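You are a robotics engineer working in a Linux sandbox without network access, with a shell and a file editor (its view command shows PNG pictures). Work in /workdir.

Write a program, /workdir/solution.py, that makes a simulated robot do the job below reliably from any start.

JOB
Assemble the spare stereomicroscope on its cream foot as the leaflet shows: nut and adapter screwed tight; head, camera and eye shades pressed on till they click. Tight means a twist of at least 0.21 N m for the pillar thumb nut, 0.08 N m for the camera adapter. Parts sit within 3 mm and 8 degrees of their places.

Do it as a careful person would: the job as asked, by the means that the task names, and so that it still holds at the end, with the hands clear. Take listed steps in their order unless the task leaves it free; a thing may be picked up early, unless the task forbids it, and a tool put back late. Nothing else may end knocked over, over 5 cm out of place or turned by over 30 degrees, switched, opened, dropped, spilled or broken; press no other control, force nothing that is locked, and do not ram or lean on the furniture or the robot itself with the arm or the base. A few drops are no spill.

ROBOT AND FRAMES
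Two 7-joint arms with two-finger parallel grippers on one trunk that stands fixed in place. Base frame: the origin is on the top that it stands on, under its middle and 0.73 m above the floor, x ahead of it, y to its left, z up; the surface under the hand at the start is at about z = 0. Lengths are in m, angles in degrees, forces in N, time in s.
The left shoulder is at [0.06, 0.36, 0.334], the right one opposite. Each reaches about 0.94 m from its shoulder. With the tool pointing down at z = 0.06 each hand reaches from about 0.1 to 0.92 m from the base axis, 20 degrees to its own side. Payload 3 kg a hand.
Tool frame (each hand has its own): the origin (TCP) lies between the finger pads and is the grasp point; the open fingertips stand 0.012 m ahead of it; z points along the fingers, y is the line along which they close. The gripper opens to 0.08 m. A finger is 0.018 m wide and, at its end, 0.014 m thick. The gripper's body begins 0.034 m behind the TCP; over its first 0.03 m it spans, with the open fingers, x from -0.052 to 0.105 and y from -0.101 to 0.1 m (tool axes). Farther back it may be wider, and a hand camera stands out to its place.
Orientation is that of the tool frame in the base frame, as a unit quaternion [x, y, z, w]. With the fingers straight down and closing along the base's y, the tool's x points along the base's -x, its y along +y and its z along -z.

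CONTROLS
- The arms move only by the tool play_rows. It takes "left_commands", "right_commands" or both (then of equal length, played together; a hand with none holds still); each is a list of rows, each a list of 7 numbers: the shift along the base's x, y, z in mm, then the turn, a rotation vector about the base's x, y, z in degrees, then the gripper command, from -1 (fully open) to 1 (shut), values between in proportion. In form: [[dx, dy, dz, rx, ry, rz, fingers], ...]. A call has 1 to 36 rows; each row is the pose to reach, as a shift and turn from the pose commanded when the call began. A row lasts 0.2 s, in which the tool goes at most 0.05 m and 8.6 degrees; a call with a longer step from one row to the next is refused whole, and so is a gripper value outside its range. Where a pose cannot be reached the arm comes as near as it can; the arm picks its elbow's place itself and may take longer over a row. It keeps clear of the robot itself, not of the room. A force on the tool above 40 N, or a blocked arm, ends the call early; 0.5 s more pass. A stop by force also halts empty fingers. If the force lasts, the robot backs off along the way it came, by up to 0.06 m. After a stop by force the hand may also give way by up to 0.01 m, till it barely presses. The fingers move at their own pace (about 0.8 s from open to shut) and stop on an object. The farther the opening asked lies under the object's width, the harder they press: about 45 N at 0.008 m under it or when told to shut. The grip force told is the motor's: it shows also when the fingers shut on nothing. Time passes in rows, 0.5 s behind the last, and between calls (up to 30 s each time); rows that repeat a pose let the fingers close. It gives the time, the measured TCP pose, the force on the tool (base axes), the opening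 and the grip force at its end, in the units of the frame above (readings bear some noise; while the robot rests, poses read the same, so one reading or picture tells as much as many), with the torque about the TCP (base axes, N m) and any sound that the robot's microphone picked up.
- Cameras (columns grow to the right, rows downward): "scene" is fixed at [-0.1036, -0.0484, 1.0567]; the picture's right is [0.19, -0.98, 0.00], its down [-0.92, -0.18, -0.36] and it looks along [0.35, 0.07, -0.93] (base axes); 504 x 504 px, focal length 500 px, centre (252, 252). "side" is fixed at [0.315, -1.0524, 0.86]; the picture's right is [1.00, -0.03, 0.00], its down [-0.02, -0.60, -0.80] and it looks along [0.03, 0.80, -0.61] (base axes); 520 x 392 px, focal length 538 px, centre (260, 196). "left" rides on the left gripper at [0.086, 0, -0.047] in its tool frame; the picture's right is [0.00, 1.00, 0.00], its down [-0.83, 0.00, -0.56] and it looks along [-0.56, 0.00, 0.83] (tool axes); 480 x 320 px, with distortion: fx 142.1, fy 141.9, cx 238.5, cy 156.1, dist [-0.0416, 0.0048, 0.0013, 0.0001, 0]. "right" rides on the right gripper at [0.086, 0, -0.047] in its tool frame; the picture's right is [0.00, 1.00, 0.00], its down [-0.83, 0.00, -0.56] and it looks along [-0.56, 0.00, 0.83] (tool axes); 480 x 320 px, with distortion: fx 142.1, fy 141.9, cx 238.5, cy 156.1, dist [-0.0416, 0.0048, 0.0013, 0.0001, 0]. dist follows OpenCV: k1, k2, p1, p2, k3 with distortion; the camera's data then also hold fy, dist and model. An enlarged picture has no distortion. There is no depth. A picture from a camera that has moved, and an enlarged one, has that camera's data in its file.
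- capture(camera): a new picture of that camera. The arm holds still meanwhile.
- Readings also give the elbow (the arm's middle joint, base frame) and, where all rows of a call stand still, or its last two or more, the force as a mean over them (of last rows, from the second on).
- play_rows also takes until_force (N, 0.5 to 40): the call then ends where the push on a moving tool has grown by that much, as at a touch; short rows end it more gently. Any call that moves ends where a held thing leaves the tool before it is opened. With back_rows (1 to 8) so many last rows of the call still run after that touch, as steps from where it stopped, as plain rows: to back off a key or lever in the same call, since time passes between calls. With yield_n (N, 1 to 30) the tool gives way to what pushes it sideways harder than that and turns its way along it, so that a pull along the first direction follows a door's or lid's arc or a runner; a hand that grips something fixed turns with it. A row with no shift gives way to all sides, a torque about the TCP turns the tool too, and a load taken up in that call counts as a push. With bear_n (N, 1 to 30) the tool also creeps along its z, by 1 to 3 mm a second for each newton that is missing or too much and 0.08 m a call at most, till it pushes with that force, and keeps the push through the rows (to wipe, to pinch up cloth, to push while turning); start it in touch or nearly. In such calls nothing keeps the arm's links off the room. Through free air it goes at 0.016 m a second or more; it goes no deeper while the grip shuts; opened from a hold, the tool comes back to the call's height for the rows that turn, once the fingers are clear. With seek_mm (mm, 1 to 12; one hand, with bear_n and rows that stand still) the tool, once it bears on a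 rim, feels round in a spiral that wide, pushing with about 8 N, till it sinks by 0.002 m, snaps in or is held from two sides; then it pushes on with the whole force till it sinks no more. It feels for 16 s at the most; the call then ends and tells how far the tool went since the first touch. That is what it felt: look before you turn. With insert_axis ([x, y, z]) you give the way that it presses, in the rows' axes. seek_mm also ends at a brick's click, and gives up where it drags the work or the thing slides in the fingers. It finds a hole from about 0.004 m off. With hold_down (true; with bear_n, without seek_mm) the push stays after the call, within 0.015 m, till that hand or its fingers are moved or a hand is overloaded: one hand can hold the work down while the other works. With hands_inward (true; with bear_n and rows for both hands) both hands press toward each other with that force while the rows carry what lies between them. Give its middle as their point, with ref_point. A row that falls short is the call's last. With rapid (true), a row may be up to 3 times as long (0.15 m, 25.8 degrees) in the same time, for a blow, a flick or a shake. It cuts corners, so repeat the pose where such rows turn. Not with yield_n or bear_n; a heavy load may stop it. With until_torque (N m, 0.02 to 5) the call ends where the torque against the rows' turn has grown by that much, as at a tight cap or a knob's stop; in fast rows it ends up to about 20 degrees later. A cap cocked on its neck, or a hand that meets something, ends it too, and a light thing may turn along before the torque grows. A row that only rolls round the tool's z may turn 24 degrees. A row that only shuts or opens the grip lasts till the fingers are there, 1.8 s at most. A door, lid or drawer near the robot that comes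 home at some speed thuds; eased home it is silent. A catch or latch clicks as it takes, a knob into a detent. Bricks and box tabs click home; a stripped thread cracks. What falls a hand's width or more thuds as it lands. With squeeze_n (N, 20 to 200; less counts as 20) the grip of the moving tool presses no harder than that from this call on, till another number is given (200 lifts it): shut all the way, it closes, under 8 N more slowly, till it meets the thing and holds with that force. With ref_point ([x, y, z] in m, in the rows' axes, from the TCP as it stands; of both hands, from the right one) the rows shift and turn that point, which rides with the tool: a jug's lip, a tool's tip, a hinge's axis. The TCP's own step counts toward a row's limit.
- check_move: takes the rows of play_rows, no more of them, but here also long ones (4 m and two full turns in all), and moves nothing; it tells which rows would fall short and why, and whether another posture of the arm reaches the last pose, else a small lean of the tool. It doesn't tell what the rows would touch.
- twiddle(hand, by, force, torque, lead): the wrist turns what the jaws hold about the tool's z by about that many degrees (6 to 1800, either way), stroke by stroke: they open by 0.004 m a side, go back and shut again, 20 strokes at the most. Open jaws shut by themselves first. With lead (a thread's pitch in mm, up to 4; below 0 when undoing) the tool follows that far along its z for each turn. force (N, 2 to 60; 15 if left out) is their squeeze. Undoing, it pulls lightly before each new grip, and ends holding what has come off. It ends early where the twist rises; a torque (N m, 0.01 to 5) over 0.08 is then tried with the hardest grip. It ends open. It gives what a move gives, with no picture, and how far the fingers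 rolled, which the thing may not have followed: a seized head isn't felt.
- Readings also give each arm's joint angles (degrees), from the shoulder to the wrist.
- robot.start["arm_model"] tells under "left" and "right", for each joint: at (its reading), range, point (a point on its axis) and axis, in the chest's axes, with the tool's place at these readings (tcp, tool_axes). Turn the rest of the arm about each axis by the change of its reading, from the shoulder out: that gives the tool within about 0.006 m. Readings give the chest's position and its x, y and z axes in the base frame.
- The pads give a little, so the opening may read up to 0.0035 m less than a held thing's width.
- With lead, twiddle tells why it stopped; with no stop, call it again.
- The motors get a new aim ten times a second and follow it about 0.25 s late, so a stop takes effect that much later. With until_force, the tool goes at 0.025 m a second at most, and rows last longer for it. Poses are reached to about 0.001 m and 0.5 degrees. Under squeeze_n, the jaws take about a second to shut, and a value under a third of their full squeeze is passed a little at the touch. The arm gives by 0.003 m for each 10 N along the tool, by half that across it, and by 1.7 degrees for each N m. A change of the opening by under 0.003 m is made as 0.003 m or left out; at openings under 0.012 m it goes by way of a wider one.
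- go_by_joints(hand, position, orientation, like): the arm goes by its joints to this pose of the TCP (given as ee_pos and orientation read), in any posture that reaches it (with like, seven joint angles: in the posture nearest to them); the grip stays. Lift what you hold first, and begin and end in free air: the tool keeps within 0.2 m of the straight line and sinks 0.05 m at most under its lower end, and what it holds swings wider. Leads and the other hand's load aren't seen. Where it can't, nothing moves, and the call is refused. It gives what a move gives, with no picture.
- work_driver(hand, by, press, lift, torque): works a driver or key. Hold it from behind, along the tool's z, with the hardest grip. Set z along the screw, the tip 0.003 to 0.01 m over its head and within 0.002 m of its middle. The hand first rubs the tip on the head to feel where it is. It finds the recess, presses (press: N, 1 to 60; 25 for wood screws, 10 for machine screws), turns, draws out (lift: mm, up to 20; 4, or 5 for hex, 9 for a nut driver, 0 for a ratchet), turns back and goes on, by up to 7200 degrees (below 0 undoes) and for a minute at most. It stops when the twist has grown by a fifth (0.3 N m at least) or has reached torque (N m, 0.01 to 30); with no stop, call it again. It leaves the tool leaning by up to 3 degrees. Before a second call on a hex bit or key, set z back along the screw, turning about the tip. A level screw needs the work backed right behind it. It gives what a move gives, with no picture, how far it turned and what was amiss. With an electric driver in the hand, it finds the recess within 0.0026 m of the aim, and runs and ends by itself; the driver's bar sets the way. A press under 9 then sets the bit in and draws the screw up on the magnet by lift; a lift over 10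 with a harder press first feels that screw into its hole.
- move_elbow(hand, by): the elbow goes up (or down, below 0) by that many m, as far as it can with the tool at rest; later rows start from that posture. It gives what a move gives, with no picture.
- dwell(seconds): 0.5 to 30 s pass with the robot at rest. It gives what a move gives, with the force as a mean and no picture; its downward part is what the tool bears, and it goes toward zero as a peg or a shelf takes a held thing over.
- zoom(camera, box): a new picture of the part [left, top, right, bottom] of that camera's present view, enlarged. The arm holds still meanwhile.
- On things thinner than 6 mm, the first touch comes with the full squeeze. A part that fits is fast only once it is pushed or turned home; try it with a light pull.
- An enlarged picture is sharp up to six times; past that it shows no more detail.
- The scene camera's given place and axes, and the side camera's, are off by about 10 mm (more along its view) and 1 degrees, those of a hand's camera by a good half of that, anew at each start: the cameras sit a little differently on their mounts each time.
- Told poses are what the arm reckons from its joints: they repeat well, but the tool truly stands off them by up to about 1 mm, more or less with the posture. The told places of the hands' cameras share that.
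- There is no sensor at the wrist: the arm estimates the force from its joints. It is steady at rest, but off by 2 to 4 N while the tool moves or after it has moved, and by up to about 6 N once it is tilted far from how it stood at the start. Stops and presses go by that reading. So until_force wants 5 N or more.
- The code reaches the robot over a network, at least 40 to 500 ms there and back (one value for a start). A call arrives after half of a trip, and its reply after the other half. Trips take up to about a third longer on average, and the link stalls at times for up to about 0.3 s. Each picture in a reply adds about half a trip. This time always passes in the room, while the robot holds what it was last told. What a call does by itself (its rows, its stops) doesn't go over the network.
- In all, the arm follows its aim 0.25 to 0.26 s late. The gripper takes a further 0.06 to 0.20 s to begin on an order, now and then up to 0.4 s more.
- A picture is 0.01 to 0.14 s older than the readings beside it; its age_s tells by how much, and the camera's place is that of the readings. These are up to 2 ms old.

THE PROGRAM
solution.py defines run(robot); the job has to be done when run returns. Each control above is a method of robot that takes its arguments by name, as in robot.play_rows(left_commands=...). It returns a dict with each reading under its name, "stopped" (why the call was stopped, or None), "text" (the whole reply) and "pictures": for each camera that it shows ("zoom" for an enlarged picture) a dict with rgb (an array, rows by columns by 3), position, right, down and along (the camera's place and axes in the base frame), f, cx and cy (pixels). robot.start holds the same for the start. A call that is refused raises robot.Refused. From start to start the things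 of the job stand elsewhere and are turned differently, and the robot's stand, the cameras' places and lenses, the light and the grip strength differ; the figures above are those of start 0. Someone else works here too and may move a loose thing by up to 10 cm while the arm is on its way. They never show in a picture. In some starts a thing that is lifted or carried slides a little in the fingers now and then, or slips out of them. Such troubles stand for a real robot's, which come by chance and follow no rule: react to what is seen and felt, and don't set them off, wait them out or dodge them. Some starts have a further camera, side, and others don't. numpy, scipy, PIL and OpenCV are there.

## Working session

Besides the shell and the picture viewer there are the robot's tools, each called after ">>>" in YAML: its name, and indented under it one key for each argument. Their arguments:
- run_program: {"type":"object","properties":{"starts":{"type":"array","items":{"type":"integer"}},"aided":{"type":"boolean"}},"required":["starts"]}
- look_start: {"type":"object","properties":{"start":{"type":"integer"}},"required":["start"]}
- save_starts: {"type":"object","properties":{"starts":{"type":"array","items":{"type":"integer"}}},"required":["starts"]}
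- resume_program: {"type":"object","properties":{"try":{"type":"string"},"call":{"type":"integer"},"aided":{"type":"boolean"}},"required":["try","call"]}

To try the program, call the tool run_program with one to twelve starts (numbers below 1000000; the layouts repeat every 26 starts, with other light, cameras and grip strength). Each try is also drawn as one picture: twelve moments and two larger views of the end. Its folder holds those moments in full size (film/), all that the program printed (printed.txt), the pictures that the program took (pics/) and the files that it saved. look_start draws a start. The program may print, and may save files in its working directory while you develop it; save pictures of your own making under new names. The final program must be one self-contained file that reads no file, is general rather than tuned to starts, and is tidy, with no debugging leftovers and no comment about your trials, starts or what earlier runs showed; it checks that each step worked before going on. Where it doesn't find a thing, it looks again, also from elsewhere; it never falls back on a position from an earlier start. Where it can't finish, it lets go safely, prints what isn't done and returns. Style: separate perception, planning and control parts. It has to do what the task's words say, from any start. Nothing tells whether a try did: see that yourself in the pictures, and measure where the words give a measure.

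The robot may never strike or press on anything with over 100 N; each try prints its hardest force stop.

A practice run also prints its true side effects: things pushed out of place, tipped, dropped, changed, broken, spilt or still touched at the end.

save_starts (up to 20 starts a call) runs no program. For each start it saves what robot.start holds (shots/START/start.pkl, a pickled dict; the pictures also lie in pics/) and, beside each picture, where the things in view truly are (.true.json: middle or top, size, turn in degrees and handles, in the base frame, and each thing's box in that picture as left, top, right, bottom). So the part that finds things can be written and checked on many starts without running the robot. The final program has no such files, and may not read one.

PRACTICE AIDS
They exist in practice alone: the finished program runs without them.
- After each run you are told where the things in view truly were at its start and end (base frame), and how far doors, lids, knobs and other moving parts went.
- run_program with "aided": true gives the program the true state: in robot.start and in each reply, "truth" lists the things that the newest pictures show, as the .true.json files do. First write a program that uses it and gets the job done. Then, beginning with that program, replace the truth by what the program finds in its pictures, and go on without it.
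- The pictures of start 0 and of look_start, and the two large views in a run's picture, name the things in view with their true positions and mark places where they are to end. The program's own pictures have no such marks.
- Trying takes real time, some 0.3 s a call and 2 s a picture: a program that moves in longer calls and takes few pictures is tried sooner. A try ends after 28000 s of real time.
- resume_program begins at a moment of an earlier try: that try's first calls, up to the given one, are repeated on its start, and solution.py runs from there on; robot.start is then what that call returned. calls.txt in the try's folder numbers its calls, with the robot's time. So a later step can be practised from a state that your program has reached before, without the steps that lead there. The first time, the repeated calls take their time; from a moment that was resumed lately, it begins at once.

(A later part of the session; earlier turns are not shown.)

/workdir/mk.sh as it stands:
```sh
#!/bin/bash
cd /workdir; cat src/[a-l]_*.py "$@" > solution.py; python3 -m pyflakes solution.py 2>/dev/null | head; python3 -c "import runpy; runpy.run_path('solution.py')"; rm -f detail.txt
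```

```bash
cd /workdir && cat src/j_observer.py src/h_eyes.py
```

```text
# ======================================================================================
# Perception: keeping the model of the bench up to date
# ======================================================================================

class Observer:
    """Measures single parts from close by."""
    LEAST_SUPPORT = 0.28

    def __init__(self, mover):
        self.mover, self.bench = mover, mover.bench
        self.cameras = {hand: HandCamera(arm) for hand, arm in mover.arms.items()}

    def look(self, hand, point, radius):
        """A view of the surroundings of a point. Where the hand holds something, that is measured too."""
        view, load = self.cameras[hand].look(point, radius), self.mover.loads[hand]
        if self.mover.steadying:
            arm = self.mover.arms[self.mover.steadying]
            view = view.behind(placed(hand_solids(arm.opening), arm.pose))
        if load:
            self.find_load(view, load, self.cameras[hand].tool_in(view))
            view = view.behind(load.part.solids)
        return view

    def find_load(self, view, load, tool):
        """A held part is where it was gripped, unless the view shows better that it slid between the pads."""
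        part = Part(load.part.kind, tool @ load.in_tool)
        steady = relocate([view], part, (0.5, 0.7, 0.5, 0.3, 0.7, 0.3), tool)
        slid = relocate([view], part, (3, 0.7, 3, 0.5, 6, 0.5), tool, 0.012, range(-24, 25, 6), ((0, 0, 1), (1, 0, 0)))
        load.part.pose = (slid if slid.support > steady.support + 0.05 else steady).pose
        load.in_tool = inverse(tool) @ load.part.pose

    def among_others(self, views, parts):
        """The views with every other part nearby as cover."""
        cover = [solid for other in self.bench.parts() for solid in other.solids
                 if other not in parts and np.linalg.norm(other.centre - parts[0].centre) < 0.16 + other.kind.radius]
        return [view.behind(cover) for view in views]

    def bears_out(self, view, part):
        support = relocate([view], part, (0.7, 0.7, 0.7, 0.3, 0.3, 0.7)).support
        return support > self.LEAST_SUPPORT and view.colour_match(part) > 0.25

    def find_loose(self, views, part, reach):
        """Finds a part on the table near where it was; raises Trouble if the newest view does not show it."""
        views = self.among_others(views, [part])
        swings = range(-12, 13, 4) if part.kind.period or abs(part.pose[2, 2]) < 0.9 else (0,)
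        part.pose = relocate(views, part, (4, 4, 0.4, 0.2, 0.2, 4), None, reach, swings).pose
        if not self.bears_out(views[-1], part):
            self.bench.forget(part)
            raise Trouble(f"the {part.kind.name} is not where it was")

    def find_assembly(self, view):
        """Finds the foot, with all that is on it, near where it was."""
        self.bench.reseat()
        whole = joined(self.bench.fitted, self.bench.foot.pose)
        fit = relocate(self.among_others([view], self.bench.fitted), whole, (3, 3, 0.3, 0.1, 0.1, 2), whole.pose,
                       0.008, (-3, 0, 3))
        if fit.support < 0.2:
            raise Trouble("the microscope is not where it was")
        self.bench.foot.pose = shift(*fit.pose[:2, 3]) @ turn(z=heading(fit.pose))
        self.bench.reseat()

    def find_fitted(self, views, part, roughly):
        """Finds a fitted part within its play, and moves the parts fitted after it along."""
        play = 0.5 + 1.5 * self.bench.level(part.kind)
        swings = range(-24, 25, 4) if part.kind is HEAD and roughly else (0,)
        tilt = 1.0 if part.kind is EYEPIECE else 0.25
        doubt = (min(play, 2), min(play, 2), 0.5, tilt, tilt, 2 if part.kind.period else 0.01)
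        reach = play * MM if roughly and play > 2 else 0
        change = relocate(self.among_others(views, [part]), part, doubt, part.pose, reach, swings).pose @ inverse(part.pose)
        self.bench.move_from(part, change)
        if part.kind is HEAD:
            self.bench.head_turn = wrap(heading(part.pose) - heading(self.bench.foot.pose))

    def find_seat(self, views, step, roughly):
        """Finds the part that takes this step's part, by way of the head if that carries it."""
        if self.bench.level(step.parent) > self.bench.level(HEAD):
            self.find_fitted(views, self.bench.find(HEAD), roughly)
            roughly = False
        self.find_fitted(views, self.bench.parent(step), roughly)

    def find_on_seat(self, view, step):
        """Finds this step's part on its seat or on the way in; raises Trouble if the view does not show it there."""
        part = self.bench.perched = self.bench.perched or Part(step.kind, self.bench.seat(step))
        if step.kind is not HEAD:
            self.find_seat([view], step, True)
        seat = self.bench.seat(step)
        view, = self.among_others([view], [part])
        swings = range(-40, 41, 5) if step.kind in (CLIP, HEAD) else (0,)
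        poses = [seat @ mm(z=height) @ turn(z=swing) for height in range(0, int(step.entry) + 4, 2) for swing in swings]
        part.pose = search(view, step.kind.solids, poses, 1.5 * MM, seat[:3, :2].T).pose
        part.pose = relocate([view], part, (0.8, 0.8, 3, 1.5, 1.5, 3 if step.kind.period else 0.01), part.pose).pose
        if not self.bears_out(view, part):
            self.bench.perched = None
            raise Trouble(f"the {step.kind.name} is not to be seen on its seat")


# From where the table is scanned: the hand, its camera's place, the tool's lean and two corners of what it covers.
STATIONS = (("left", (0.34, 0.42, 0.55), -13, (0.0, 0.0), (0.85, 0.85)),
            ("left", (0.26, 0.14, 0.55), -16, (-0.08, -0.25), (0.7, 0.6)),
            ("right", (0.26, -0.12, 0.55), -16, (-0.08, -0.55), (0.7, 0.3)),
            ("right", (0.36, -0.36, 0.55), -13, (0.0, -0.62), (0.85, 0.1)))
OTHER_PLACES = ((0, 0, 0), (0.12, -0.05, 0), (-0.03, -0.1, 0.03))

# From where the foot is seen for calibration: bearing, slant, the tool's lean and distance.
FOOT_VIEWS = ((0, 25, 0, 0.28), (-70, 45, 5, 0.27), (-140, 25, 0, 0.28),
              (180, 40, 15, 0.25), (140, 25, 0, 0.22), (70, 45, 5, 0.27))


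def walls(low, high):
    """The walls behind and left of the top. What lies right of the part that was seen is taken to be in use, and
    no arm is to reach round the back of the camera's pole."""
    return [box((high[0], -2, 0), (2, 2, 2)), box((-1, high[1], 0), (2, 2, 2)), box((-1, -0.01, 0), (-0.15, 0.01, 2)),
            box((-0.15, -0.01, 0), (-0.05, 0.01, 0.5)),
            box((-1, -2, 0), (2, low[1], 0.3 if low[1] < -0.59 else 2))]


def unseen(height):
    return box((0.12, -1, 0), (1, 1, height))


class Surveyor:
    """Finds out what is on the bench, at first and whenever a part has gone astray."""

    def __init__(self, mover, cameras):
        self.mover, self.bench, self.cameras = mover, mover.bench, cameras
        self.top = None

    def scan(self, station, offset=(0, 0, 0)):
        """A list with the hand and its sheet; empty if the station cannot be reached."""
        hand, eye, lean, low, high = station
        camera = self.cameras[hand]
        if not self.mover.visit(hand, [camera.aimed(np.add(eye, offset), 0, 0, 0, lean)]):
            return []
        links = [solid for arm in self.mover.arms.values() for solid in arm_solids(arm.kinematics, arm.posture)]
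        return [(hand, camera.scan(low, high, [solid for solid in links if solid.at[2, 3] < eye[2] - 0.1]))]

    def overviews(self, sheets):
        return [self.cameras[hand].overview(sheet) for hand, sheet in sheets]

    def find_easel(self, views, spot, reach, turns):
        finder = Finder(views, [Part(STAND, np.eye(4))] + self.bench.fitted, self.top)
        merit, pose = finder.locate(EASEL, np.eye(4), spot, reach, turns)
        if merit > 0:
            self.bench.fixtures[1:] = [Part(EASEL, pose)]

    def find_foot(self, views):
        """The foot in the view that shows it best, or None. Before calibration the views do not agree."""
        found = [candidate for view in views for finder in [Finder([view], self.bench.fixtures, self.top)]
                 for spot, radius in finder.blobs() for candidate in finder.candidates([FOOT], spot, radius, False)
                 if finder.in_sight(candidate[1])]
        return max(found, key=lambda candidate: candidate[0], default=(0, None))[1]

    def calibrate(self, hand):
        camera, foot, sightings = self.cameras[hand], self.bench.foot, []
        for bearing, slant, lean, distance in FOOT_VIEWS:
            poses = [camera.aimed(foot.centre - 0.03 * UP, distance + more, bearing + aside, slant, lean)
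                     for more in (0, 0.05) for aside in (0, -20, 20)]
            if self.mover.visit(hand, poses):
                view = camera.look(foot.centre - 0.02 * UP, 0.12)
                depths, swings = ((-6, 0, 6), (0,)) if sightings else (range(-18, 19, 9), range(-4, 5, 2))
                poses = [along(foot.pose @ turn(z=swing), view.pose[:3, 2], depth * MM) for depth in depths for swing in swings]
                fit = refine([view], FOOT.solids, search(view, FOOT.solids, poses, 0.025).pose, (8, 8, 15, 2, 2, 2))
                fit = refine([view], FOOT.solids, fit.pose, (8, 8, 15, 2, 2, 2))
                if fit.support > 0.3:
                    sightings.append(camera.sighting(view, fit))
                    camera.calibrate(sightings, foot)
        if len(sightings) < 3:
            raise Trouble(f"the {hand} camera did not see the foot from enough sides")

    def explore(self):
        """Finds the walls, the leaflet and the foot, calibrates the cameras on the foot, and finds the parts."""
        for arm in self.mover.arms.values():
            arm.move(shift(-0.04, 0, 0.14) @ arm.aim)
        reached = np.max([arm.pose[:2, 3] for arm in self.mover.arms.values()], axis=0) + (0.08, 0.13)
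        self.bench.room = [unseen(0.3)] + walls((0, -1), np.maximum(reached, (0.7, 0.57)))
        sheets, foot = [], None
        for offset in OTHER_PLACES:
            sheets += [sheet for station in STATIONS for sheet in self.scan(station, offset)]
            views = self.overviews(sheets)
            self.top = bench_top(views)
            self.find_easel(views, (self.top[1, 0] - 0.21, 0.05), 0.3, np.arange(-24, 25, 6))
            foot = self.find_foot(views)
            if foot:
                break
        else:
            raise Trouble("the microscope's foot is not to be seen")
        self.bench.fitted = [foot]
        self.bench.room = [unseen(0.08)] + walls(*self.top)
        for hand in reversed(HANDS):
            self.calibrate(hand)
        views = self.overviews(sheets)
        self.top = bench_top(views)
        for easel in self.bench.fixtures[1:]:
            self.find_easel(views, easel.pose[:2, 3], 0.05, heading(easel.pose) + np.arange(-8, 9, 4))
        self.bench.room = walls(*self.top)
        self.bench.loose = Finder(views, self.bench.parts(), self.top).gather(self.missing())

    def missing(self):
        """The kinds of the parts whose places are not known."""
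        known = Counter(part.kind for part in self.bench.parts() + [load.part for load in self.mover.loads.values() if load])
        return list((Counter(step.kind for step in LEAFLET) - known).elements())

    def update(self, views):
        """Forgets the parts that the views show to be gone, and looks for all that are missing."""
        finder = Finder(views, self.bench.fixtures + self.bench.fitted, self.top)
        self.bench.loose = [part for part in self.bench.loose if not finder.in_sight(part) or finder.confirms(part)]
        finder.note(self.bench.loose)
        self.bench.loose += finder.gather(self.missing(), any_rest=True)

    def search(self, kind, near):
        """Scans the table again, beginning near a spot, till every part of a kind is found."""
        for offset in OTHER_PLACES:
            for station in sorted(STATIONS, key=lambda station: abs(station[1][1] - near[1])):
                sheets = self.scan(station, offset)
                if sheets:
                    self.update(self.overviews(sheets))
                if kind not in self.missing():
                    return
            if any(part.kind is kind for part in self.bench.loose):
                return
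        raise Trouble(f"the {kind.name} is not to be seen anywhere")

# ======================================================================================
# Perception: the hand cameras
# ======================================================================================

PALM = rod("robot", 1, -100, -34, core=(29, 100))
PAD = rod("robot", 1, -11, 12.5, core=(9, 6.3))
KNUCKLE = rod("robot", 1, -36, -9, core=(10, 13))


def hand_solids(opening):
    return [PALM] + [solid.moved(shift(y=side * (opening / 2 + offset)))
                     for side in (1, -1) for solid, offset in ((PAD, 7 * MM), (KNUCKLE, 20 * MM))]


@dataclass
class Sheet:
    """A stitched picture of the table, the camera's pose as it was told, and what of the robot was in the way."""
    picture: dict
    told: np.ndarray
    cover: list


@dataclass
class Sighting:
    """The camera's pose as it was told, the foot's pose in the camera's frame, and how much that counts."""
    told: np.ndarray
    seen: np.ndarray
    weight: np.ndarray


class HandCamera:
    """Takes enlarged pictures, and corrects the pose that is told with them by what calibration found."""
    POSE_SPREAD = np.array([0.3 * MM] * 3 + [np.radians(0.08)] * 3)
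    MOUNT_SPREAD = np.array([6 * MM, 6 * MM, 10 * MM] + [np.radians(0.8)] * 3)

    def __init__(self, arm):
        self.arm = arm
        self.lens = arm.link.robot.start["pictures"][arm.hand]
        self.told_mounts = [inverse(arm.pose) @ camera_pose(self.lens)]
        self.size = np.array(self.lens["rgb"].shape[1::-1])
        self.correction, self.wood = np.eye(4), None

    @property
    def mount(self):
        """The camera's pose in the tool frame."""
        first = self.told_mounts[0]
        return nudged(first, np.mean([twist_between(first, m) for m in self.told_mounts], axis=0)) @ self.correction

    def pixels_of(self, points):
        """Where points fall in the camera's present, distorted picture, and how far ahead of it they lie."""
        local = transform(inverse(self.arm.pose @ self.mount), points)
        flat = local[..., :2] / np.maximum(local[..., 2:], 1e-3)
        square = np.minimum((flat ** 2).sum(axis=-1, keepdims=True), 4.0)
        bend = 1 + self.lens["dist"][0] * square + self.lens["dist"][1] * square ** 2
        return (self.lens["cx"], self.lens["cy"]) + self.lens["f"] * bend * flat, local[..., 2]

    def box_at(self, middle, share):
        """The box round a pixel that takes this share of the picture's width."""
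        half = np.clip(share, 1 / 6, 1) * self.size / 2
        middle = np.clip(middle, half, self.size - half)
        return [int(round(edge)) for edge in (*middle - half, *middle + half)]

    def box_round(self, point, radius):
        middle, depth = self.pixels_of(point)
        distance = np.linalg.norm(point - (self.arm.pose @ self.mount)[:3, 3])
        return self.box_at(middle, 2 * radius * self.lens["f"] * distance / max(depth, 0.01) ** 2 / self.size[1])

    def zoom(self, box):
        picture = self.arm.link.call("zoom", camera=self.arm.hand, box=box)["pictures"]["zoom"]
        self.told_mounts.append(inverse(self.arm.pose) @ camera_pose(picture))
        return picture

    def scan(self, low, high, cover):
        """A sheet of a rectangle of the table, as far as the camera sees it past the fingers."""
        spots = np.array([(x, y, 0) for x in np.arange(low[0], high[0], 0.02) for y in np.arange(low[1], high[1], 0.02)])
        pixels, depths = self.pixels_of(spots)
        pixels = pixels[(depths > 0) & ((pixels > 0) & (pixels < self.size * (1, 0.64))).all(axis=1)]
        share = 0.27
        stride = 0.92 * share * self.size
        cells, counts = np.unique((pixels - pixels.min(axis=0)) // stride, axis=0, return_counts=True)
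        tiles = [self.zoom(self.box_at(pixels.min(axis=0) + (cell + 0.5) * stride, share)) for cell in cells[counts > 12]]
        picture = stitched(tiles, low, high)
        self.wood = wood_tone(picture)
        return Sheet(picture, camera_pose(tiles[0]), cover + placed(hand_solids(self.arm.opening), self.arm.pose))

    def overview(self, sheet):
        pose = sheet.told @ self.correction @ inverse(sheet.told) @ camera_pose(sheet.picture)
        return View(sheet.picture, pose, sheet.cover, wood_tone(sheet.picture))

    def look(self, point, radius):
        picture = self.zoom(self.box_round(point, radius))
        view = View(picture, camera_pose(picture) @ self.correction, wood=self.wood)
        return view.behind(placed(hand_solids(self.arm.opening), self.tool_in(view)))

    def tool_in(self, view):
        return view.pose @ inverse(self.mount)

    def aimed(self, point, distance, bearing, slant, lean):
        """The tool pose from which the camera sees a point from `slant` off the vertical, with the tool at `lean`."""
        pose = turn(z=bearing) @ turn(y=-lean) @ FINGERS_DOWN
        back = (turn(z=bearing) @ turn(y=-slant))[:3, 2]
        pose[:3, 3] = point + distance * back - (pose @ self.mount)[:3, 3]
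        return pose

    def calibrate(self, sightings, foot):
        """Finds the correction under which all the sightings put the foot in one place on the table."""
        def unpack(x):
            return nudged(np.eye(4), x[:6]), foot.pose @ shift(*x[6:8]) @ turn(z=np.degrees(x[8]))

        def misses(x):
            correction, place = unpack(x)
            return np.concatenate([s.weight @ twist_between(s.told @ correction @ s.seen, place) for s in sightings]
                                  + [x[:6] / self.MOUNT_SPREAD])

        self.correction, foot.pose = unpack(least_squares(misses, np.zeros(9), loss="soft_l1", x_scale=0.01).x)

    def sighting(self, view, fit):
        spread = np.linalg.inv(fit.information + np.eye(6)) + np.diag(self.POSE_SPREAD ** 2)
        return Sighting(view.pose @ inverse(self.correction), inverse(view.pose) @ fit.pose,
                        np.linalg.cholesky(np.linalg.inv(spread)).T)
```

```bash
cd /workdir && cat src/e_planning.py dev/sim.py dev/why.py
```

```text
# ======================================================================================
# Planning: clearances, postures and routes
# ======================================================================================

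@dataclass
class Block:
    """An obstacle: a rectangle of half sides `core`, grown by `radius`, +-`half` high in its pose."""
    pose: np.ndarray
    core: tuple
    radius: float
    half: float


def post(x, y, radius, bottom, top):
    return Block(shift(x, y, (bottom + top) / 2), (0, 0), radius, (top - bottom) / 2)


def block_round(solid):
    return Block(solid.at @ shift(z=(solid.top + solid.bottom) / 2), solid.core, solid.radius, (solid.top - solid.bottom) / 2)


def box(low, high, frame=np.eye(4)):
    half = np.subtract(high, low) / 2
    return Block(frame @ shift(*np.add(low, half)), half[:2], 0.0, half[2])


class Obstacles:
    FAR = 0.06

    def __init__(self, blocks):
        self.inverses = np.array([inverse(b.pose) for b in blocks])
        self.centres = np.array([b.pose[:3, 3] for b in blocks])
        self.sizes = np.array([[*b.core, b.radius, b.half] for b in blocks])
        self.bounds = np.hypot(np.hypot(*self.sizes.T[:2]) + self.sizes[:, 2], self.sizes[:, 3])

    def clearance(self, centres, radii):
        """The least gap, up to FAR, between the blocks and each set of balls (last axes: ball, xyz)."""
        points = centres.reshape(-1, 3)
        radii = np.broadcast_to(radii, centres.shape[:-1]).ravel()
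        squares = (points ** 2).sum(1)[:, None] - 2 * points @ self.centres.T + (self.centres ** 2).sum(1)
        ball, block = np.nonzero(squares < (self.bounds + radii.max() + self.FAR) ** 2)
        local = np.abs(np.einsum("nij,nj->ni", self.inverses[block, :3, :3], points[ball])
                       + self.inverses[block, :3, 3])
        sizes = self.sizes[block]
        outside = local[:, :2] - sizes[:, :2]
        across = np.hypot(*np.maximum(outside, 0).T) + np.minimum(outside.max(1), 0) - sizes[:, 2]
        along = local[:, 2] - sizes[:, 3]
        gaps = (np.hypot(np.maximum(across, 0), np.maximum(along, 0))
                + np.minimum(np.maximum(across, along), 0) - radii[ball])
        least = np.full(len(points), self.FAR)
        np.minimum.at(least, ball, gaps)
        return least.reshape(centres.shape[:-1]).min(axis=-1)


# The room round the arms' bases that the robot keeps its grippers' bodies out of.
BERTHS = Obstacles([replace(block_round(solid), radius=solid.radius + 0.024) for solid in ARM_BASES])

# Balls that cover the right arm's links (the left arm is its mirror image): link, centre in its frame, radius.
LINK_BALLS = np.array([
    (0, 0, 0, -0.14, 0.06), (0, 0, 0, -0.07, 0.065), (0, 0, 0.075, 0, 0.062), (0, 0, -0.075, 0, 0.062),
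    (1, 0, -0.07, 0, 0.068), (1, 0, -0.13, 0, 0.06), (1, 0, -0.19, 0, 0.058),
    (2, 0, 0, -0.07, 0.06), (2, 0.04, 0, -0.03, 0.065), (3, 0, 0, 0.058, 0.062), (3, 0, 0, -0.058, 0.062),
    (3, -0.05, 0.035, 0, 0.064), (3, -0.0825, 0.08, 0, 0.06), (3, -0.0825, 0.14, 0, 0.06),
    (4, 0, 0.015, -0.19, 0.06), (4, 0, 0.06, -0.14, 0.045), (4, 0, 0.08, -0.08, 0.045), (4, 0, 0.075, 0, 0.06),
    (5, 0, 0, 0, 0.06), (5, 0.045, 0, 0, 0.058), (5, 0.088, 0.045, 0, 0.052), (5, 0.088, -0.02, 0, 0.052),
    (6, 0, 0, 0.075, 0.055)])
LINK_OF_BALL, LINK_RADII = LINK_BALLS[:, 0].astype(int), LINK_BALLS[:, 4]

# Balls that cover the gripper's body and its camera: centre in the tool frame, radius.
HAND_BALLS = np.array(
    [(x, y, -0.052, 0.018) for x in (-0.008, 0.008) for y in np.linspace(-0.086, 0.086, 13)]
    + [(0, y, -0.09, 0.036) for y in np.linspace(-0.07, 0.07, 5)]
    + [(-0.038, y, z, 0.018) for y in (-0.015, 0.015) for z in (-0.055, -0.08)]
    + [(0.089, 0, -0.057, 0.023), (0.058, 0, -0.08, 0.016), (0, 0, -0.125, 0.046)])


def hand_balls(opening):
    """The balls of the gripper with its fingers at this opening."""
    finger = np.array([(x, y, z, 0.004) for x in (-0.0055, 0.0055) for y in (0.004, 0.0105) for z in (0.008, -0.003)]
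                      + [(x, 0.001, 0.011, 0.001) for x in (-0.008, 0.008)]
                      + [(0, 0.016, -0.014, 0.009), (0, 0.023, -0.026, 0.01)])
    finger[:, 1] += opening / 2
    return np.vstack([HAND_BALLS, finger, finger * (1, -1, 1, 1)])


def link_centres(frames, side):
    local = LINK_BALLS[:, 1:4].copy()
    local[LINK_OF_BALL == 4, 1] *= side
    links = np.take(frames, LINK_OF_BALL, axis=-3)
    return np.einsum("...bij,bj->...bi", links[..., :3, :3], local) + links[..., :3, 3]


def arm_solids(kinematics, posture):
    """Solids round an arm's links."""
    centres = link_centres(kinematics.frames(posture), kinematics.side)
    return [rod("robot", radius / MM, -radius / MM, radius / MM, at=shift(*centre))
            for centre, radius in zip(centres, LINK_RADII)]


def carried(tools, balls):
    """The centres of balls that ride with the tool, for any array of tool poses."""
    return balls[:, :3] @ np.swapaxes(tools[..., :3, :3], -1, -2) + tools[..., None, :3, 3]


def fine_path(poses, step=0.025, swing=10.0):
    path = [poses[0]]
    for start, end in zip(poses, poses[1:]):
        count = int(max(gap(start, end) / step, np.linalg.norm(rotation_between(start, end)) / swing)) + 1
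        path += [blend(start, end, (index + 1) / count) for index in range(count)]
    return path


def thinned(poses, step=0.035, swing=7.0):
    """Keeps of a dense path, without its first pose, as few poses as the length of a row allows."""
    kept = [poses[0]]
    for pose, following in zip(poses[1:], poses[2:]):
        if gap(kept[-1], following) > step or np.linalg.norm(rotation_between(kept[-1], following)) > swing:
            kept.append(pose)
    return kept[1:] + [poses[-1]]


def shortfall(value, comfortable):
    """0 where a margin is comfortable, rising to 1 where none is left."""
    return np.clip(1 - value / comfortable, 0, 1) ** 2


PARKED = np.array([0.0, -45.0, 0.0, 120.0, 0.0, 105.0, 0.0])
RAISED = np.array([0.0, -15.0, 0.0, 120.0, 0.0, 75.0, 0.0])


def raised(posture, share):
    """A posture that keeps the arm's and the hand's headings but is partly lifted into free air."""
    high = RAISED.copy()
    high[0], high[6] = posture[0] + posture[2], posture[6]
    return posture + share * (high - posture)


class Planner:
    """Plans for one arm among obstacles that stand still. It foresees the postures that rows lead to."""

    def __init__(self, kinematics, blocks):
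        self.kinematics = kinematics
        self.obstacles = Obstacles(blocks)

    def arm_clearance(self, postures):
        """The least gap of the links to the room, and of the wrist and hand to the arm itself."""
        frames = self.kinematics.frames(postures)
        centres = link_centres(frames, self.kinematics.side)
        moving, outer, inner = LINK_OF_BALL > 1, LINK_OF_BALL > 4, LINK_OF_BALL < 2
        room = self.obstacles.clearance(centres[:, moving], LINK_RADII[moving])
        table = (centres[:, moving, 2] - LINK_RADII[moving]).min(axis=1)
        far = np.concatenate([centres[:, outer], carried(frames[:, -1], HAND_BALLS)], axis=1)
        apart = np.linalg.norm(far[:, :, None] - centres[:, None, inner], axis=-1)
        itself = apart - np.append(LINK_RADII[outer], HAND_BALLS[:, 3])[:, None] - LINK_RADII[inner]
        return np.minimum(np.minimum(room, table), itself.min(axis=(1, 2)) - 0.015)

    def hand_clearance(self, tools, balls):
        """The least gap of the gripper to the obstacles; below 0 too where it would meet the table."""
        centres = carried(np.asarray(tools), balls)
        table = (centres[..., 2] - balls[:, 3]).min(axis=-1) - MM
        room, bulky = self.obstacles.clearance(centres, balls[:, 3]), balls[:, 3] > 0.015
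        if bulky.any():
            radii = balls[bulky, 3] + 7 * MM * (balls[bulky, 0] < 0.05)
            room = np.minimum(room, BERTHS.clearance(centres[..., bulky, :], radii))
        return np.where(table < 0, table, room)

    def foresee(self, postures, path):
        """The run of postures along a path of tool poses from each posture, and how far the joints can follow it."""
        runs, counts = np.repeat(postures[:, None], len(path), axis=1), np.zeros(len(postures), int)
        for index, pose in enumerate(path):
            moved, reached = self.kinematics.track(postures, pose)
            counts += ((counts == index) & reached & (np.abs(moved - postures).max(axis=1) < 25)
                       & (self.kinematics.slack(moved) > 1))
            if counts.max() <= index:
                break
            postures = runs[:, index] = np.where(counts[:, None] > index, moved, postures)
        return runs, counts

    def strain(self, runs):
        """How awkward each run of postures is: near a joint's end, an obstacle or full stretch. Infinite if unsafe."""
        slack = self.kinematics.slack(runs).min(axis=1)
        room = self.arm_clearance(runs.reshape(-1, 7)).reshape(len(runs), -1).min(axis=1)
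        strain = 4 * shortfall(slack, 16) + 5 * shortfall(room, 0.05) + 3 * shortfall(runs[..., 3].min(axis=1) - 25, 40)
        return np.where((slack > 2.5) & (room > 0.005), strain, np.inf)

    def best_run(self, path):
        """The cost of the least awkward run of postures along a path of tool poses, and that run."""
        postures = self.kinematics.postures(path[0], 2.0)
        postures = postures[self.kinematics.slack(postures) > 2.5]
        if not len(postures):
            return np.inf, None
        elbows = self.kinematics.frames(postures)[:, 3, 2, 3]
        oddness = 20 * (elbows.max() - elbows) + ((postures[:, 2::2] / (70, 130, 200)) ** 2).sum(axis=1)
        chosen = []
        for index in np.argsort(oddness)[:np.count_nonzero(oddness < 8)]:
            if len(chosen) < 10 and (np.abs(postures[chosen] - postures[index]).max(axis=1) > 15).all():
                chosen.append(index)
        if not chosen:
            return np.inf, None
        runs, counts = self.foresee(postures[chosen], path)
        costs = np.where(counts == len(path), self.strain(runs) + oddness[chosen], np.inf)
        return float(costs.min()), runs[costs.argmin()]


def leg(start, end):
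    """The postures on the straight way from one posture to another, without the first."""
    return np.linspace(start, end, int(np.abs(end - start).max() / 2.5) + 2)[1:]


class Router:
    """Finds a way through free air from one posture to the pose of another. Gaps may be small only near its ends."""
    MARGIN, DRIFT = 0.025, 20.0

    def __init__(self, planner, start, goal, balls):
        self.planner, self.kinematics, self.balls = planner, planner.kinematics, balls
        self.ends = np.array([start, goal])
        tools = self.kinematics.tool(self.ends)
        self.marks = carried(tools, balls[::8])
        self.hand_gaps, self.arm_gaps = self.hand_gap(tools) - 0.002, planner.arm_clearance(self.ends) - 0.01
        self.random = np.random.default_rng(0)

    def hand_gap(self, tools):
        table = (carried(tools, self.balls)[..., 2] - self.balls[:, 3]).min(axis=-1)
        return np.minimum(self.planner.hand_clearance(tools, self.balls), table)

    def free(self, postures):
        tools = self.kinematics.tool(postures)
        away = np.abs(carried(tools, self.balls[::8])[:, None] - self.marks).max(axis=(2, 3))
        hand, arm = (np.minimum((gaps + 0.1 * away).min(axis=1), self.MARGIN) for gaps in (self.hand_gaps, self.arm_gaps))
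        return (self.hand_gap(tools) > hand) & (self.planner.arm_clearance(postures) > arm)

    def sample(self):
        posture = raised(self.ends[0] + self.random.random() * (self.ends[1] - self.ends[0]), self.random.random())
        posture += self.random.normal(0, 1, 7) * (20, 18, 3, 18, 15, 22, 40)
        return np.clip(posture, self.kinematics.low + 8, self.kinematics.high - 8)

    def grow(self, tree, target):
        """Lengthens the nearest branch of a tree toward a posture. Tells whether it got there."""
        branch = min(tree, key=lambda branch: (np.abs(branch[-1] - target) * (3, 3, 3, 3, 1, 2, 1)).sum())
        postures = leg(branch[-1], target)
        count = np.append(self.free(postures), False).argmin()
        tree += [branch + [postures[index]] for index in range((count - 1) % 8, count, 8)]
        return count == len(postures)

    def seedling(self, posture):
        """A tree whose branches lead straight away from a posture: up, ahead, and back along the fingers."""
        tool, tree = self.kinematics.tool(posture), [[posture]]
        for way in (UP, unit(UP + (1, 0, 0)), np.array([1, 0, 0]), -tool[:3, 2]):
            path = [along(tool, way, length) for length in np.arange(0.02, 0.25, 0.02)]
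            (run,), (count,) = self.planner.foresee(posture[None], path)
            count = min(count, np.append(self.free(run), False).argmin())
            tree += [[posture, *run[:end]] for end in range(count, 0, -4)]
        return tree

    def explore(self):
        """Corner postures of a free way, found by growing a tree from each end; None if the trees do not meet."""
        trees = [self.seedling(posture) for posture in self.ends]
        for attempt in range(250):
            one, other = trees[attempt % 2], trees[1 - attempt % 2]
            self.grow(one, self.sample())
            if self.grow(other, one[-1][-1]):
                return trees[0][-1] + trees[1][-1][::-1]
        return None

    def shortened(self, corners):
        kept = [0]
        while kept[-1] < len(corners) - 1:
            kept.append(next((index for index in range(len(corners) - 1, kept[-1] + 1, -1)
                              if self.free(leg(corners[kept[-1]], corners[index])).all()), kept[-1] + 1))
        return [corners[index] for index in kept]

    def candidates(self):
        start, goal = self.ends
        for first, last in ((0, 0), (0.3, 0.3), (0, 0.5), (0.5, 0), (0.6, 0.6), (1, 1)):
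            yield [start, raised(start, first), raised(goal, last), goal]
        for corners in filter(None, (self.explore() for _ in range(5))):
            yield self.shortened(corners)

    def stages(self, postures):
        """Cuts a way where rows would let the elbow drift off it. Each stage is its tool poses and its last posture."""
        stages = []
        while len(postures) > 1 and len(stages) < 8:
            tools = self.kinematics.tool(postures)
            (foreseen,), (count,) = self.planner.foresee(postures[:1], tools[1:])
            if not count:
                return None
            foreseen = foreseen[:count]
            close = np.abs(foreseen - postures[1:count + 1]).max(axis=1) < self.DRIFT
            count = max(np.append(close & self.free(foreseen), False).argmin(), 1)
            stages.append((thinned(tools[:count + 1]), postures[count]))
            postures = postures[count:]
        return stages if len(postures) == 1 else None

    def way(self):
        """The stages of a free way, or None."""
        for corners in self.candidates():
            postures = np.vstack([corners[0], *map(leg, corners, corners[1:])])
            stages = self.free(postures).all() and self.stages(postures)
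            if stages:
                return stages
        return None
# kinematic dry run of the whole job with perfect knowledge
exec(open('/workdir/dev/show.py').read().split("if __name__")[0])
import time,traceback
LAY=pickle.load(open('dev/layouts.pkl','rb'))
class Mock:
    class Refused(Exception): pass
    def __init__(s,i):
        s.start=pickle.load(open(f'/workdir/shots/{i%13}/start.pkl','rb')); s.s=dict(s.start,stopped=None); s.k={h:Kinematics(h,s.start) for h in HANDS}; s.resets=0; s.rows=0; s.width=.03
        for h in HANDS: s.setq(h,PARKED)
        s.start.update(s.s)
    def setq(s,h,q):
        T=s.k[h].tool(np.array(q)); s.s=dict(s.s); s.s[h+'_joint angles']=list(q); s.s[h+'_ee_pos']=list(T[:3,3]); s.s[h+'_orientation']=list(Rotation.from_matrix(T[:3,:3]).as_quat()); return s.s
    def go_by_joints(s,hand,position,orientation,like):
        s.resets+=1; T=shift(*position); T[:3,:3]=Rotation.from_quat(orientation).as_matrix(); return dict(s.setq(hand,s.k[hand].track(np.array(like)[None],T)[0][0]))
    def play_rows(s,left_commands=None,right_commands=None,**kw):
        for h,rows in(('left',left_commands),('right',right_commands)):
            if rows:
                q=np.array(s.s[h+'_joint angles'])[None]; T0=s.k[h].tool(q[0]); s.rows+=len(rows)
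                for r in rows:
                    T=turn(*r[3:6])@T0; T[:3,3]=T0[:3,3]+np.array(r[:3])/1000; q,_=s.k[h].track(q,T)
                    if s.k[h].slack(q[0])<0: print('    LIMIT',h,q[0].round()); return dict(s.s,stopped='limit')
                s.setq(h,q[0]); s.s[h+'_width']=.04*(1-rows[-1][6]) or s.width
        return dict(s.s)
    def twiddle(s,**kw): return dict(s.s,stopped='torque asked for')
Observer.look=lambda *a:None
for m in('find_loose','find_assembly','find_seat'): setattr(Observer,m,lambda *a:None)
def fos(s,v,step):
    b=s.bench
    if not b.perched: b.perched=Part(step.kind,b.seat(step)@mm(z=step.stop*(step.action=='screw')))
Observer.find_on_seat=fos
_screw=Handler.screw
def screw(s,h,a,step): r=_screw(s,h,a,step); s.bench.perched.pose=s.bench.seat(step); return r
Handler.screw=screw
_grasp=Handler.grasp
def grasp(s,hand,grip,name): s.link.robot.width=grip.width; _grasp(s,hand,grip,name)
Handler.grasp=grasp
Handler.press=lambda *a:None
OUT=[]
_pick=Handler.pick
def pick(s,T,part,step):
    OUT.append(f"{part.kind.name[:5]}{T.hand[0].upper()}{T.cost:.0f}"+('r' if T.place.dock.pose[2,3]<.1 and np.linalg.norm(T.place.dock.pose[:2,3]-s.bench.foot.pose[:2,3])>.08 else '')); ORIG[part.kind]=ORIG.get(part.kind,[])+[Part(part.kind,part.pose.copy())]; LAST[0]=part
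    if VERB: print('  pick',part.kind.name,T.hand,(part.centre*1000).round(),'grip',tw(T.grip.tool@FINGERS_DOWN),'cost %.1f %.1f %.1f'%(T.cost,T.pick.cost,T.place.cost),T.pick.posture.round(),T.place.posture.round())
    _pick(s,T,part,step)
Handler.pick=pick
ORIG={}; LAST=[None]; VERB=os.environ.get('V')
def search(s,kind,near): s.bench.loose.append(LAST[0])
Surveyor.search=search
_st=Handler.steady_head
def st(s,h,g,a): OUT.append(f"HOLD{h[0].upper()}{a.cost:.0f}/{g.tool[0,3]*1000:.0f}/{angle_between(g.tool[:3,2],-UP):.0f}"); _st(s,h,g,a)
Handler.steady_head=st
def make(n):
    L=LAY[n%13]; j=Job(Mock(n)); b=j.bench; b.room=walls(*L['top']); j.surveyor.top=L['top']; b.fixtures.append(Part(EASEL,L['easel'])); b.fitted=[Part(FOOT,L['foot'].copy())]; b.loose=[Part(KN[k],p.copy()) for k,p in L['loose']]
    return j
def assembled(n,count):
    j=make(n); b=j.bench
    for st_ in LEAFLET[:count]:
        b.loose.remove(next(p for p in b.loose if p.kind is st_.kind)); b.fitted.append(Part(st_.kind,b.seat(st_)))
    return j
if __name__=='__main__' and len(sys.argv)>1:
  for n in map(int,sys.argv[1:]):
    j=make(n); OUT.clear(); t=time.time(); Job.ATTEMPTS=3
    for step in LEAFLET:
        try: j.do(step)
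        except Trouble as e:
            OUT.append('FAIL:'+step.kind.name); b=j.bench
            for h in HANDS: j.mover.loads[h]=None; j.mover.exits[h]=None; j.mover.link.reading=j.mover.link.robot.setq(h,PARKED); j.mover.arms[h].aim=j.mover.arms[h].pose
            j.mover.steadying=None
            if step.kind not in j.surveyor.missing() and not b.perched: b.loose.remove(next(p for p in b.loose if p.kind is step.kind))
            b.perched=None; b.fitted.append(Part(step.kind,b.seat(step)))
    print(n,' '.join(OUT),'resets',j.mover.link.robot.resets,'rows',j.mover.link.robot.rows,round(time.time()-t),'s',flush=True)
__name__='x'; exec(open('/workdir/dev/sim.py').read())
def why(planner,grip,dock,C):
    balls=hand_balls(min(grip.width+dock.gape,FULLY_OPEN)); body,fingers=balls[:len(HAND_BALLS)],balls[len(HAND_BALLS):]
    for choice in dock.turns:
        tool=dock.pose@choice@grip.tool
        if tool[2,2]>.3: continue
        for c,way in dock.ways(tool,planner.obstacles):
            path=[along(tool,way,l) for l in np.linspace(dock.length,dock.depth,7)]
            if planner.hand_clearance(path[-1],fingers)<.0002 or planner.hand_clearance(path[:-1]+[along(path[-1],way,.005)],fingers).min()<.0015: C['finger']+=1; continue
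            if planner.hand_clearance(path,body).min()<.003: C['body']+=1; continue
            Q=planner.kinematics.postures(path[0])
            if not len(Q): C['noIK']+=1; continue
            cost,run=planner.best_run(path)
            if cost<np.inf: C['OK']+=1; continue
            runs,counts=planner.foresee(Q,path); ok=counts==7
            C['follow' if not ok.any() else 'odd' if np.isfinite(planner.strain(runs[ok])).any() else 'slack' if planner.kinematics.slack(runs[ok]).min(1).max()<2.5 else 'arm']+=1
for a in sys.argv[1:]:
    n,i=map(int,a.split(':')); step=LEAFLET[i]; j=make(n); b=j.bench
    for st_ in LEAFLET[:i]:
        if st_.kind is not step.kind: b.loose.remove(next(p for p in b.loose if p.kind is st_.kind))
        b.fitted.append(Part(st_.kind,b.seat(st_)))
    for part in [p for p in b.loose if p.kind is step.kind]:
        r=[]
        for h,pl in j.mover.planners(part).items():
            C=Counter()
            for g in step.kind.grips: why(pl,g,table_dock(part),C)
            r.append((h[0],dict(C)))
        if not any('OK' in c for _,c in r):
            near=sorted((round(np.linalg.norm((p.centre-part.centre)[:2])*1000),p.kind.name) for p in b.parts(part) if p.kind is not STAND)[:3]
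            print(n,step.kind.name,(part.centre[:2]*1000).round(),round(heading(part.pose)),r,near)
        else: print(n,step.kind.name,(part.centre[:2]*1000).round(),'pickable',[h for h,c in r if 'OK' in c])
```

```bash
cd /workdir && ./mk.sh dev/log.py && wc solution.py
```

```text
  2407  13829 122599 solution.py
```

>>> run_program:
  starts: [0]

```text
start 0: the program ran to its end; ended at 99 s after 78 calls; force stops 0; side effects: none; picture: runs/034_start0/film.png
truly, at the start (base frame, m): microscope foot middle [0.371, 0.078, 0.076], turned -73.0 degrees; stage disc middle [0.323, 0.276, 0.005], turned 160.0 degrees; stage clip middle [0.454, 0.213, 0.009], turned 159.0 degrees; stage clip middle [0.402, 0.358, 0.009], turned -118.0 degrees; stop collar middle [0.403, 0.27, 0.012], turned -174.0 degrees; focus arm middle [0.448, 0.479, 0.024], turned -96.0 degrees; blue focus wheel middle [0.335, 0.396, 0.01], turned 88.0 degrees; blue focus wheel middle [0.258, 0.377, 0.01], turned 79.0 degrees; yellow-banded light ring middle [0.198, -0.097, 0.018], turned 168.0 degrees; zoom objective middle [0.211, -0.288, 0.044], turned 174.0 degrees; ribbed zoom ring middle [0.323, -0.235, 0.01], turned -22.0 degrees; eyepiece middle [0.196, 0.0, 0.025], turned 167.0 degrees; eyepiece middle [0.431, -0.185, 0.025], turned -43.0 degrees; pillar thumb nut middle [0.227, 0.194, 0.01], turned 163.0 degrees; binocular head middle [0.295, -0.129, 0.035], turned -80.0 degrees; camera adapter middle [0.12, -0.105, 0.015], turned 119.0 degrees
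truly, at the end (base frame, m): microscope foot middle [0.306, 0.079, 0.076], turned -72.0 degrees; stage disc middle [0.323, 0.276, 0.005], turned 160.0 degrees; stage clip middle [0.454, 0.213, 0.009], turned 159.0 degrees; stage clip middle [0.402, 0.358, 0.009], turned -118.0 degrees; stop collar middle [0.403, 0.27, 0.012], turned -174.0 degrees; focus arm middle [0.448, 0.479, 0.024], turned -96.0 degrees; blue focus wheel middle [0.335, 0.396, 0.01], turned 88.0 degrees; blue focus wheel middle [0.258, 0.377, 0.01], turned 79.0 degrees; yellow-banded light ring middle [0.198, -0.097, 0.018], turned 168.0 degrees; zoom objective middle [0.211, -0.288, 0.044], turned 174.0 degrees; ribbed zoom ring middle [0.323, -0.235, 0.01], turned -22.0 degrees; eyepiece middle [0.196, 0.0, 0.025], turned 167.0 degrees; eyepiece middle [0.431, -0.185, 0.025], turned -43.0 degrees; pillar thumb nut middle [0.227, 0.194, 0.01], turned 163.0 degrees; binocular head middle [0.295, -0.129, 0.035], turned -80.0 degrees; camera adapter middle [0.12, -0.105, 0.015], turned 119.0 degrees
Stopped: the right camera did not see the foot from enough sides.
Not done: stage disc, stage clip, stage clip, stop collar, focus arm, pillar thumb nut, focus wheel, focus wheel, light ring, zoom objective, zoom ring, binocular head, camera adapter, camera, eyepiece, eyepiece, eye shade, eye shade
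calls 78 t 99.2 cpu 9
```

```bash
cd /workdir && cat runs/034_start0/detail.txt | cut -c1-200 | head -40; cat runs/034_start0/calls.txt | cut -c1-110 | sed -n '40,80p'; ls runs/034_start0
```

```text
!! Stopped: the right camera did not see the foot from enough sides.
!! Not done: stage disc, stage clip, stage clip, stop collar, focus arm, pillar thumb nut, focus wheel, focus wheel, light ring, zoom objective, zoom ring, binocular head, camera adapter, camera, eyep
!! calls 78 t 99.2 cpu 9
40 35.4 s zoom
41 35.6 s zoom
42 38.6 s play_rows
43 40.0 s go_by_joints
44 41.4 s play_rows
45 42.5 s go_by_joints
46 42.6 s zoom
47 42.9 s zoom
48 43.1 s zoom
49 43.2 s zoom
50 43.4 s zoom
51 43.6 s zoom
52 52.7 s play_rows
53 54.0 s go_by_joints
54 57.3 s play_rows
55 58.7 s go_by_joints
56 58.8 s zoom
57 61.0 s play_rows
58 62.1 s go_by_joints
59 63.8 s play_rows
60 65.1 s go_by_joints
61 66.6 s play_rows
62 67.9 s go_by_joints
63 68.0 s zoom
64 73.5 s play_rows
65 78.6 s play_rows
66 79.9 s go_by_joints
67 81.8 s play_rows
68 82.8 s go_by_joints
69 83.0 s zoom
70 85.7 s play_rows
71 86.7 s go_by_joints
72 86.8 s zoom
73 88.3 s play_rows
74 88.5 s zoom
75 91.7 s play_rows
76 91.8 s zoom
77 98.1 s play_rows
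78 99.2 s go_by_joints
calls.txt
detail.txt
film
film.png
log.pkl
pics
printed.txt
solution.py
state.pkl
```

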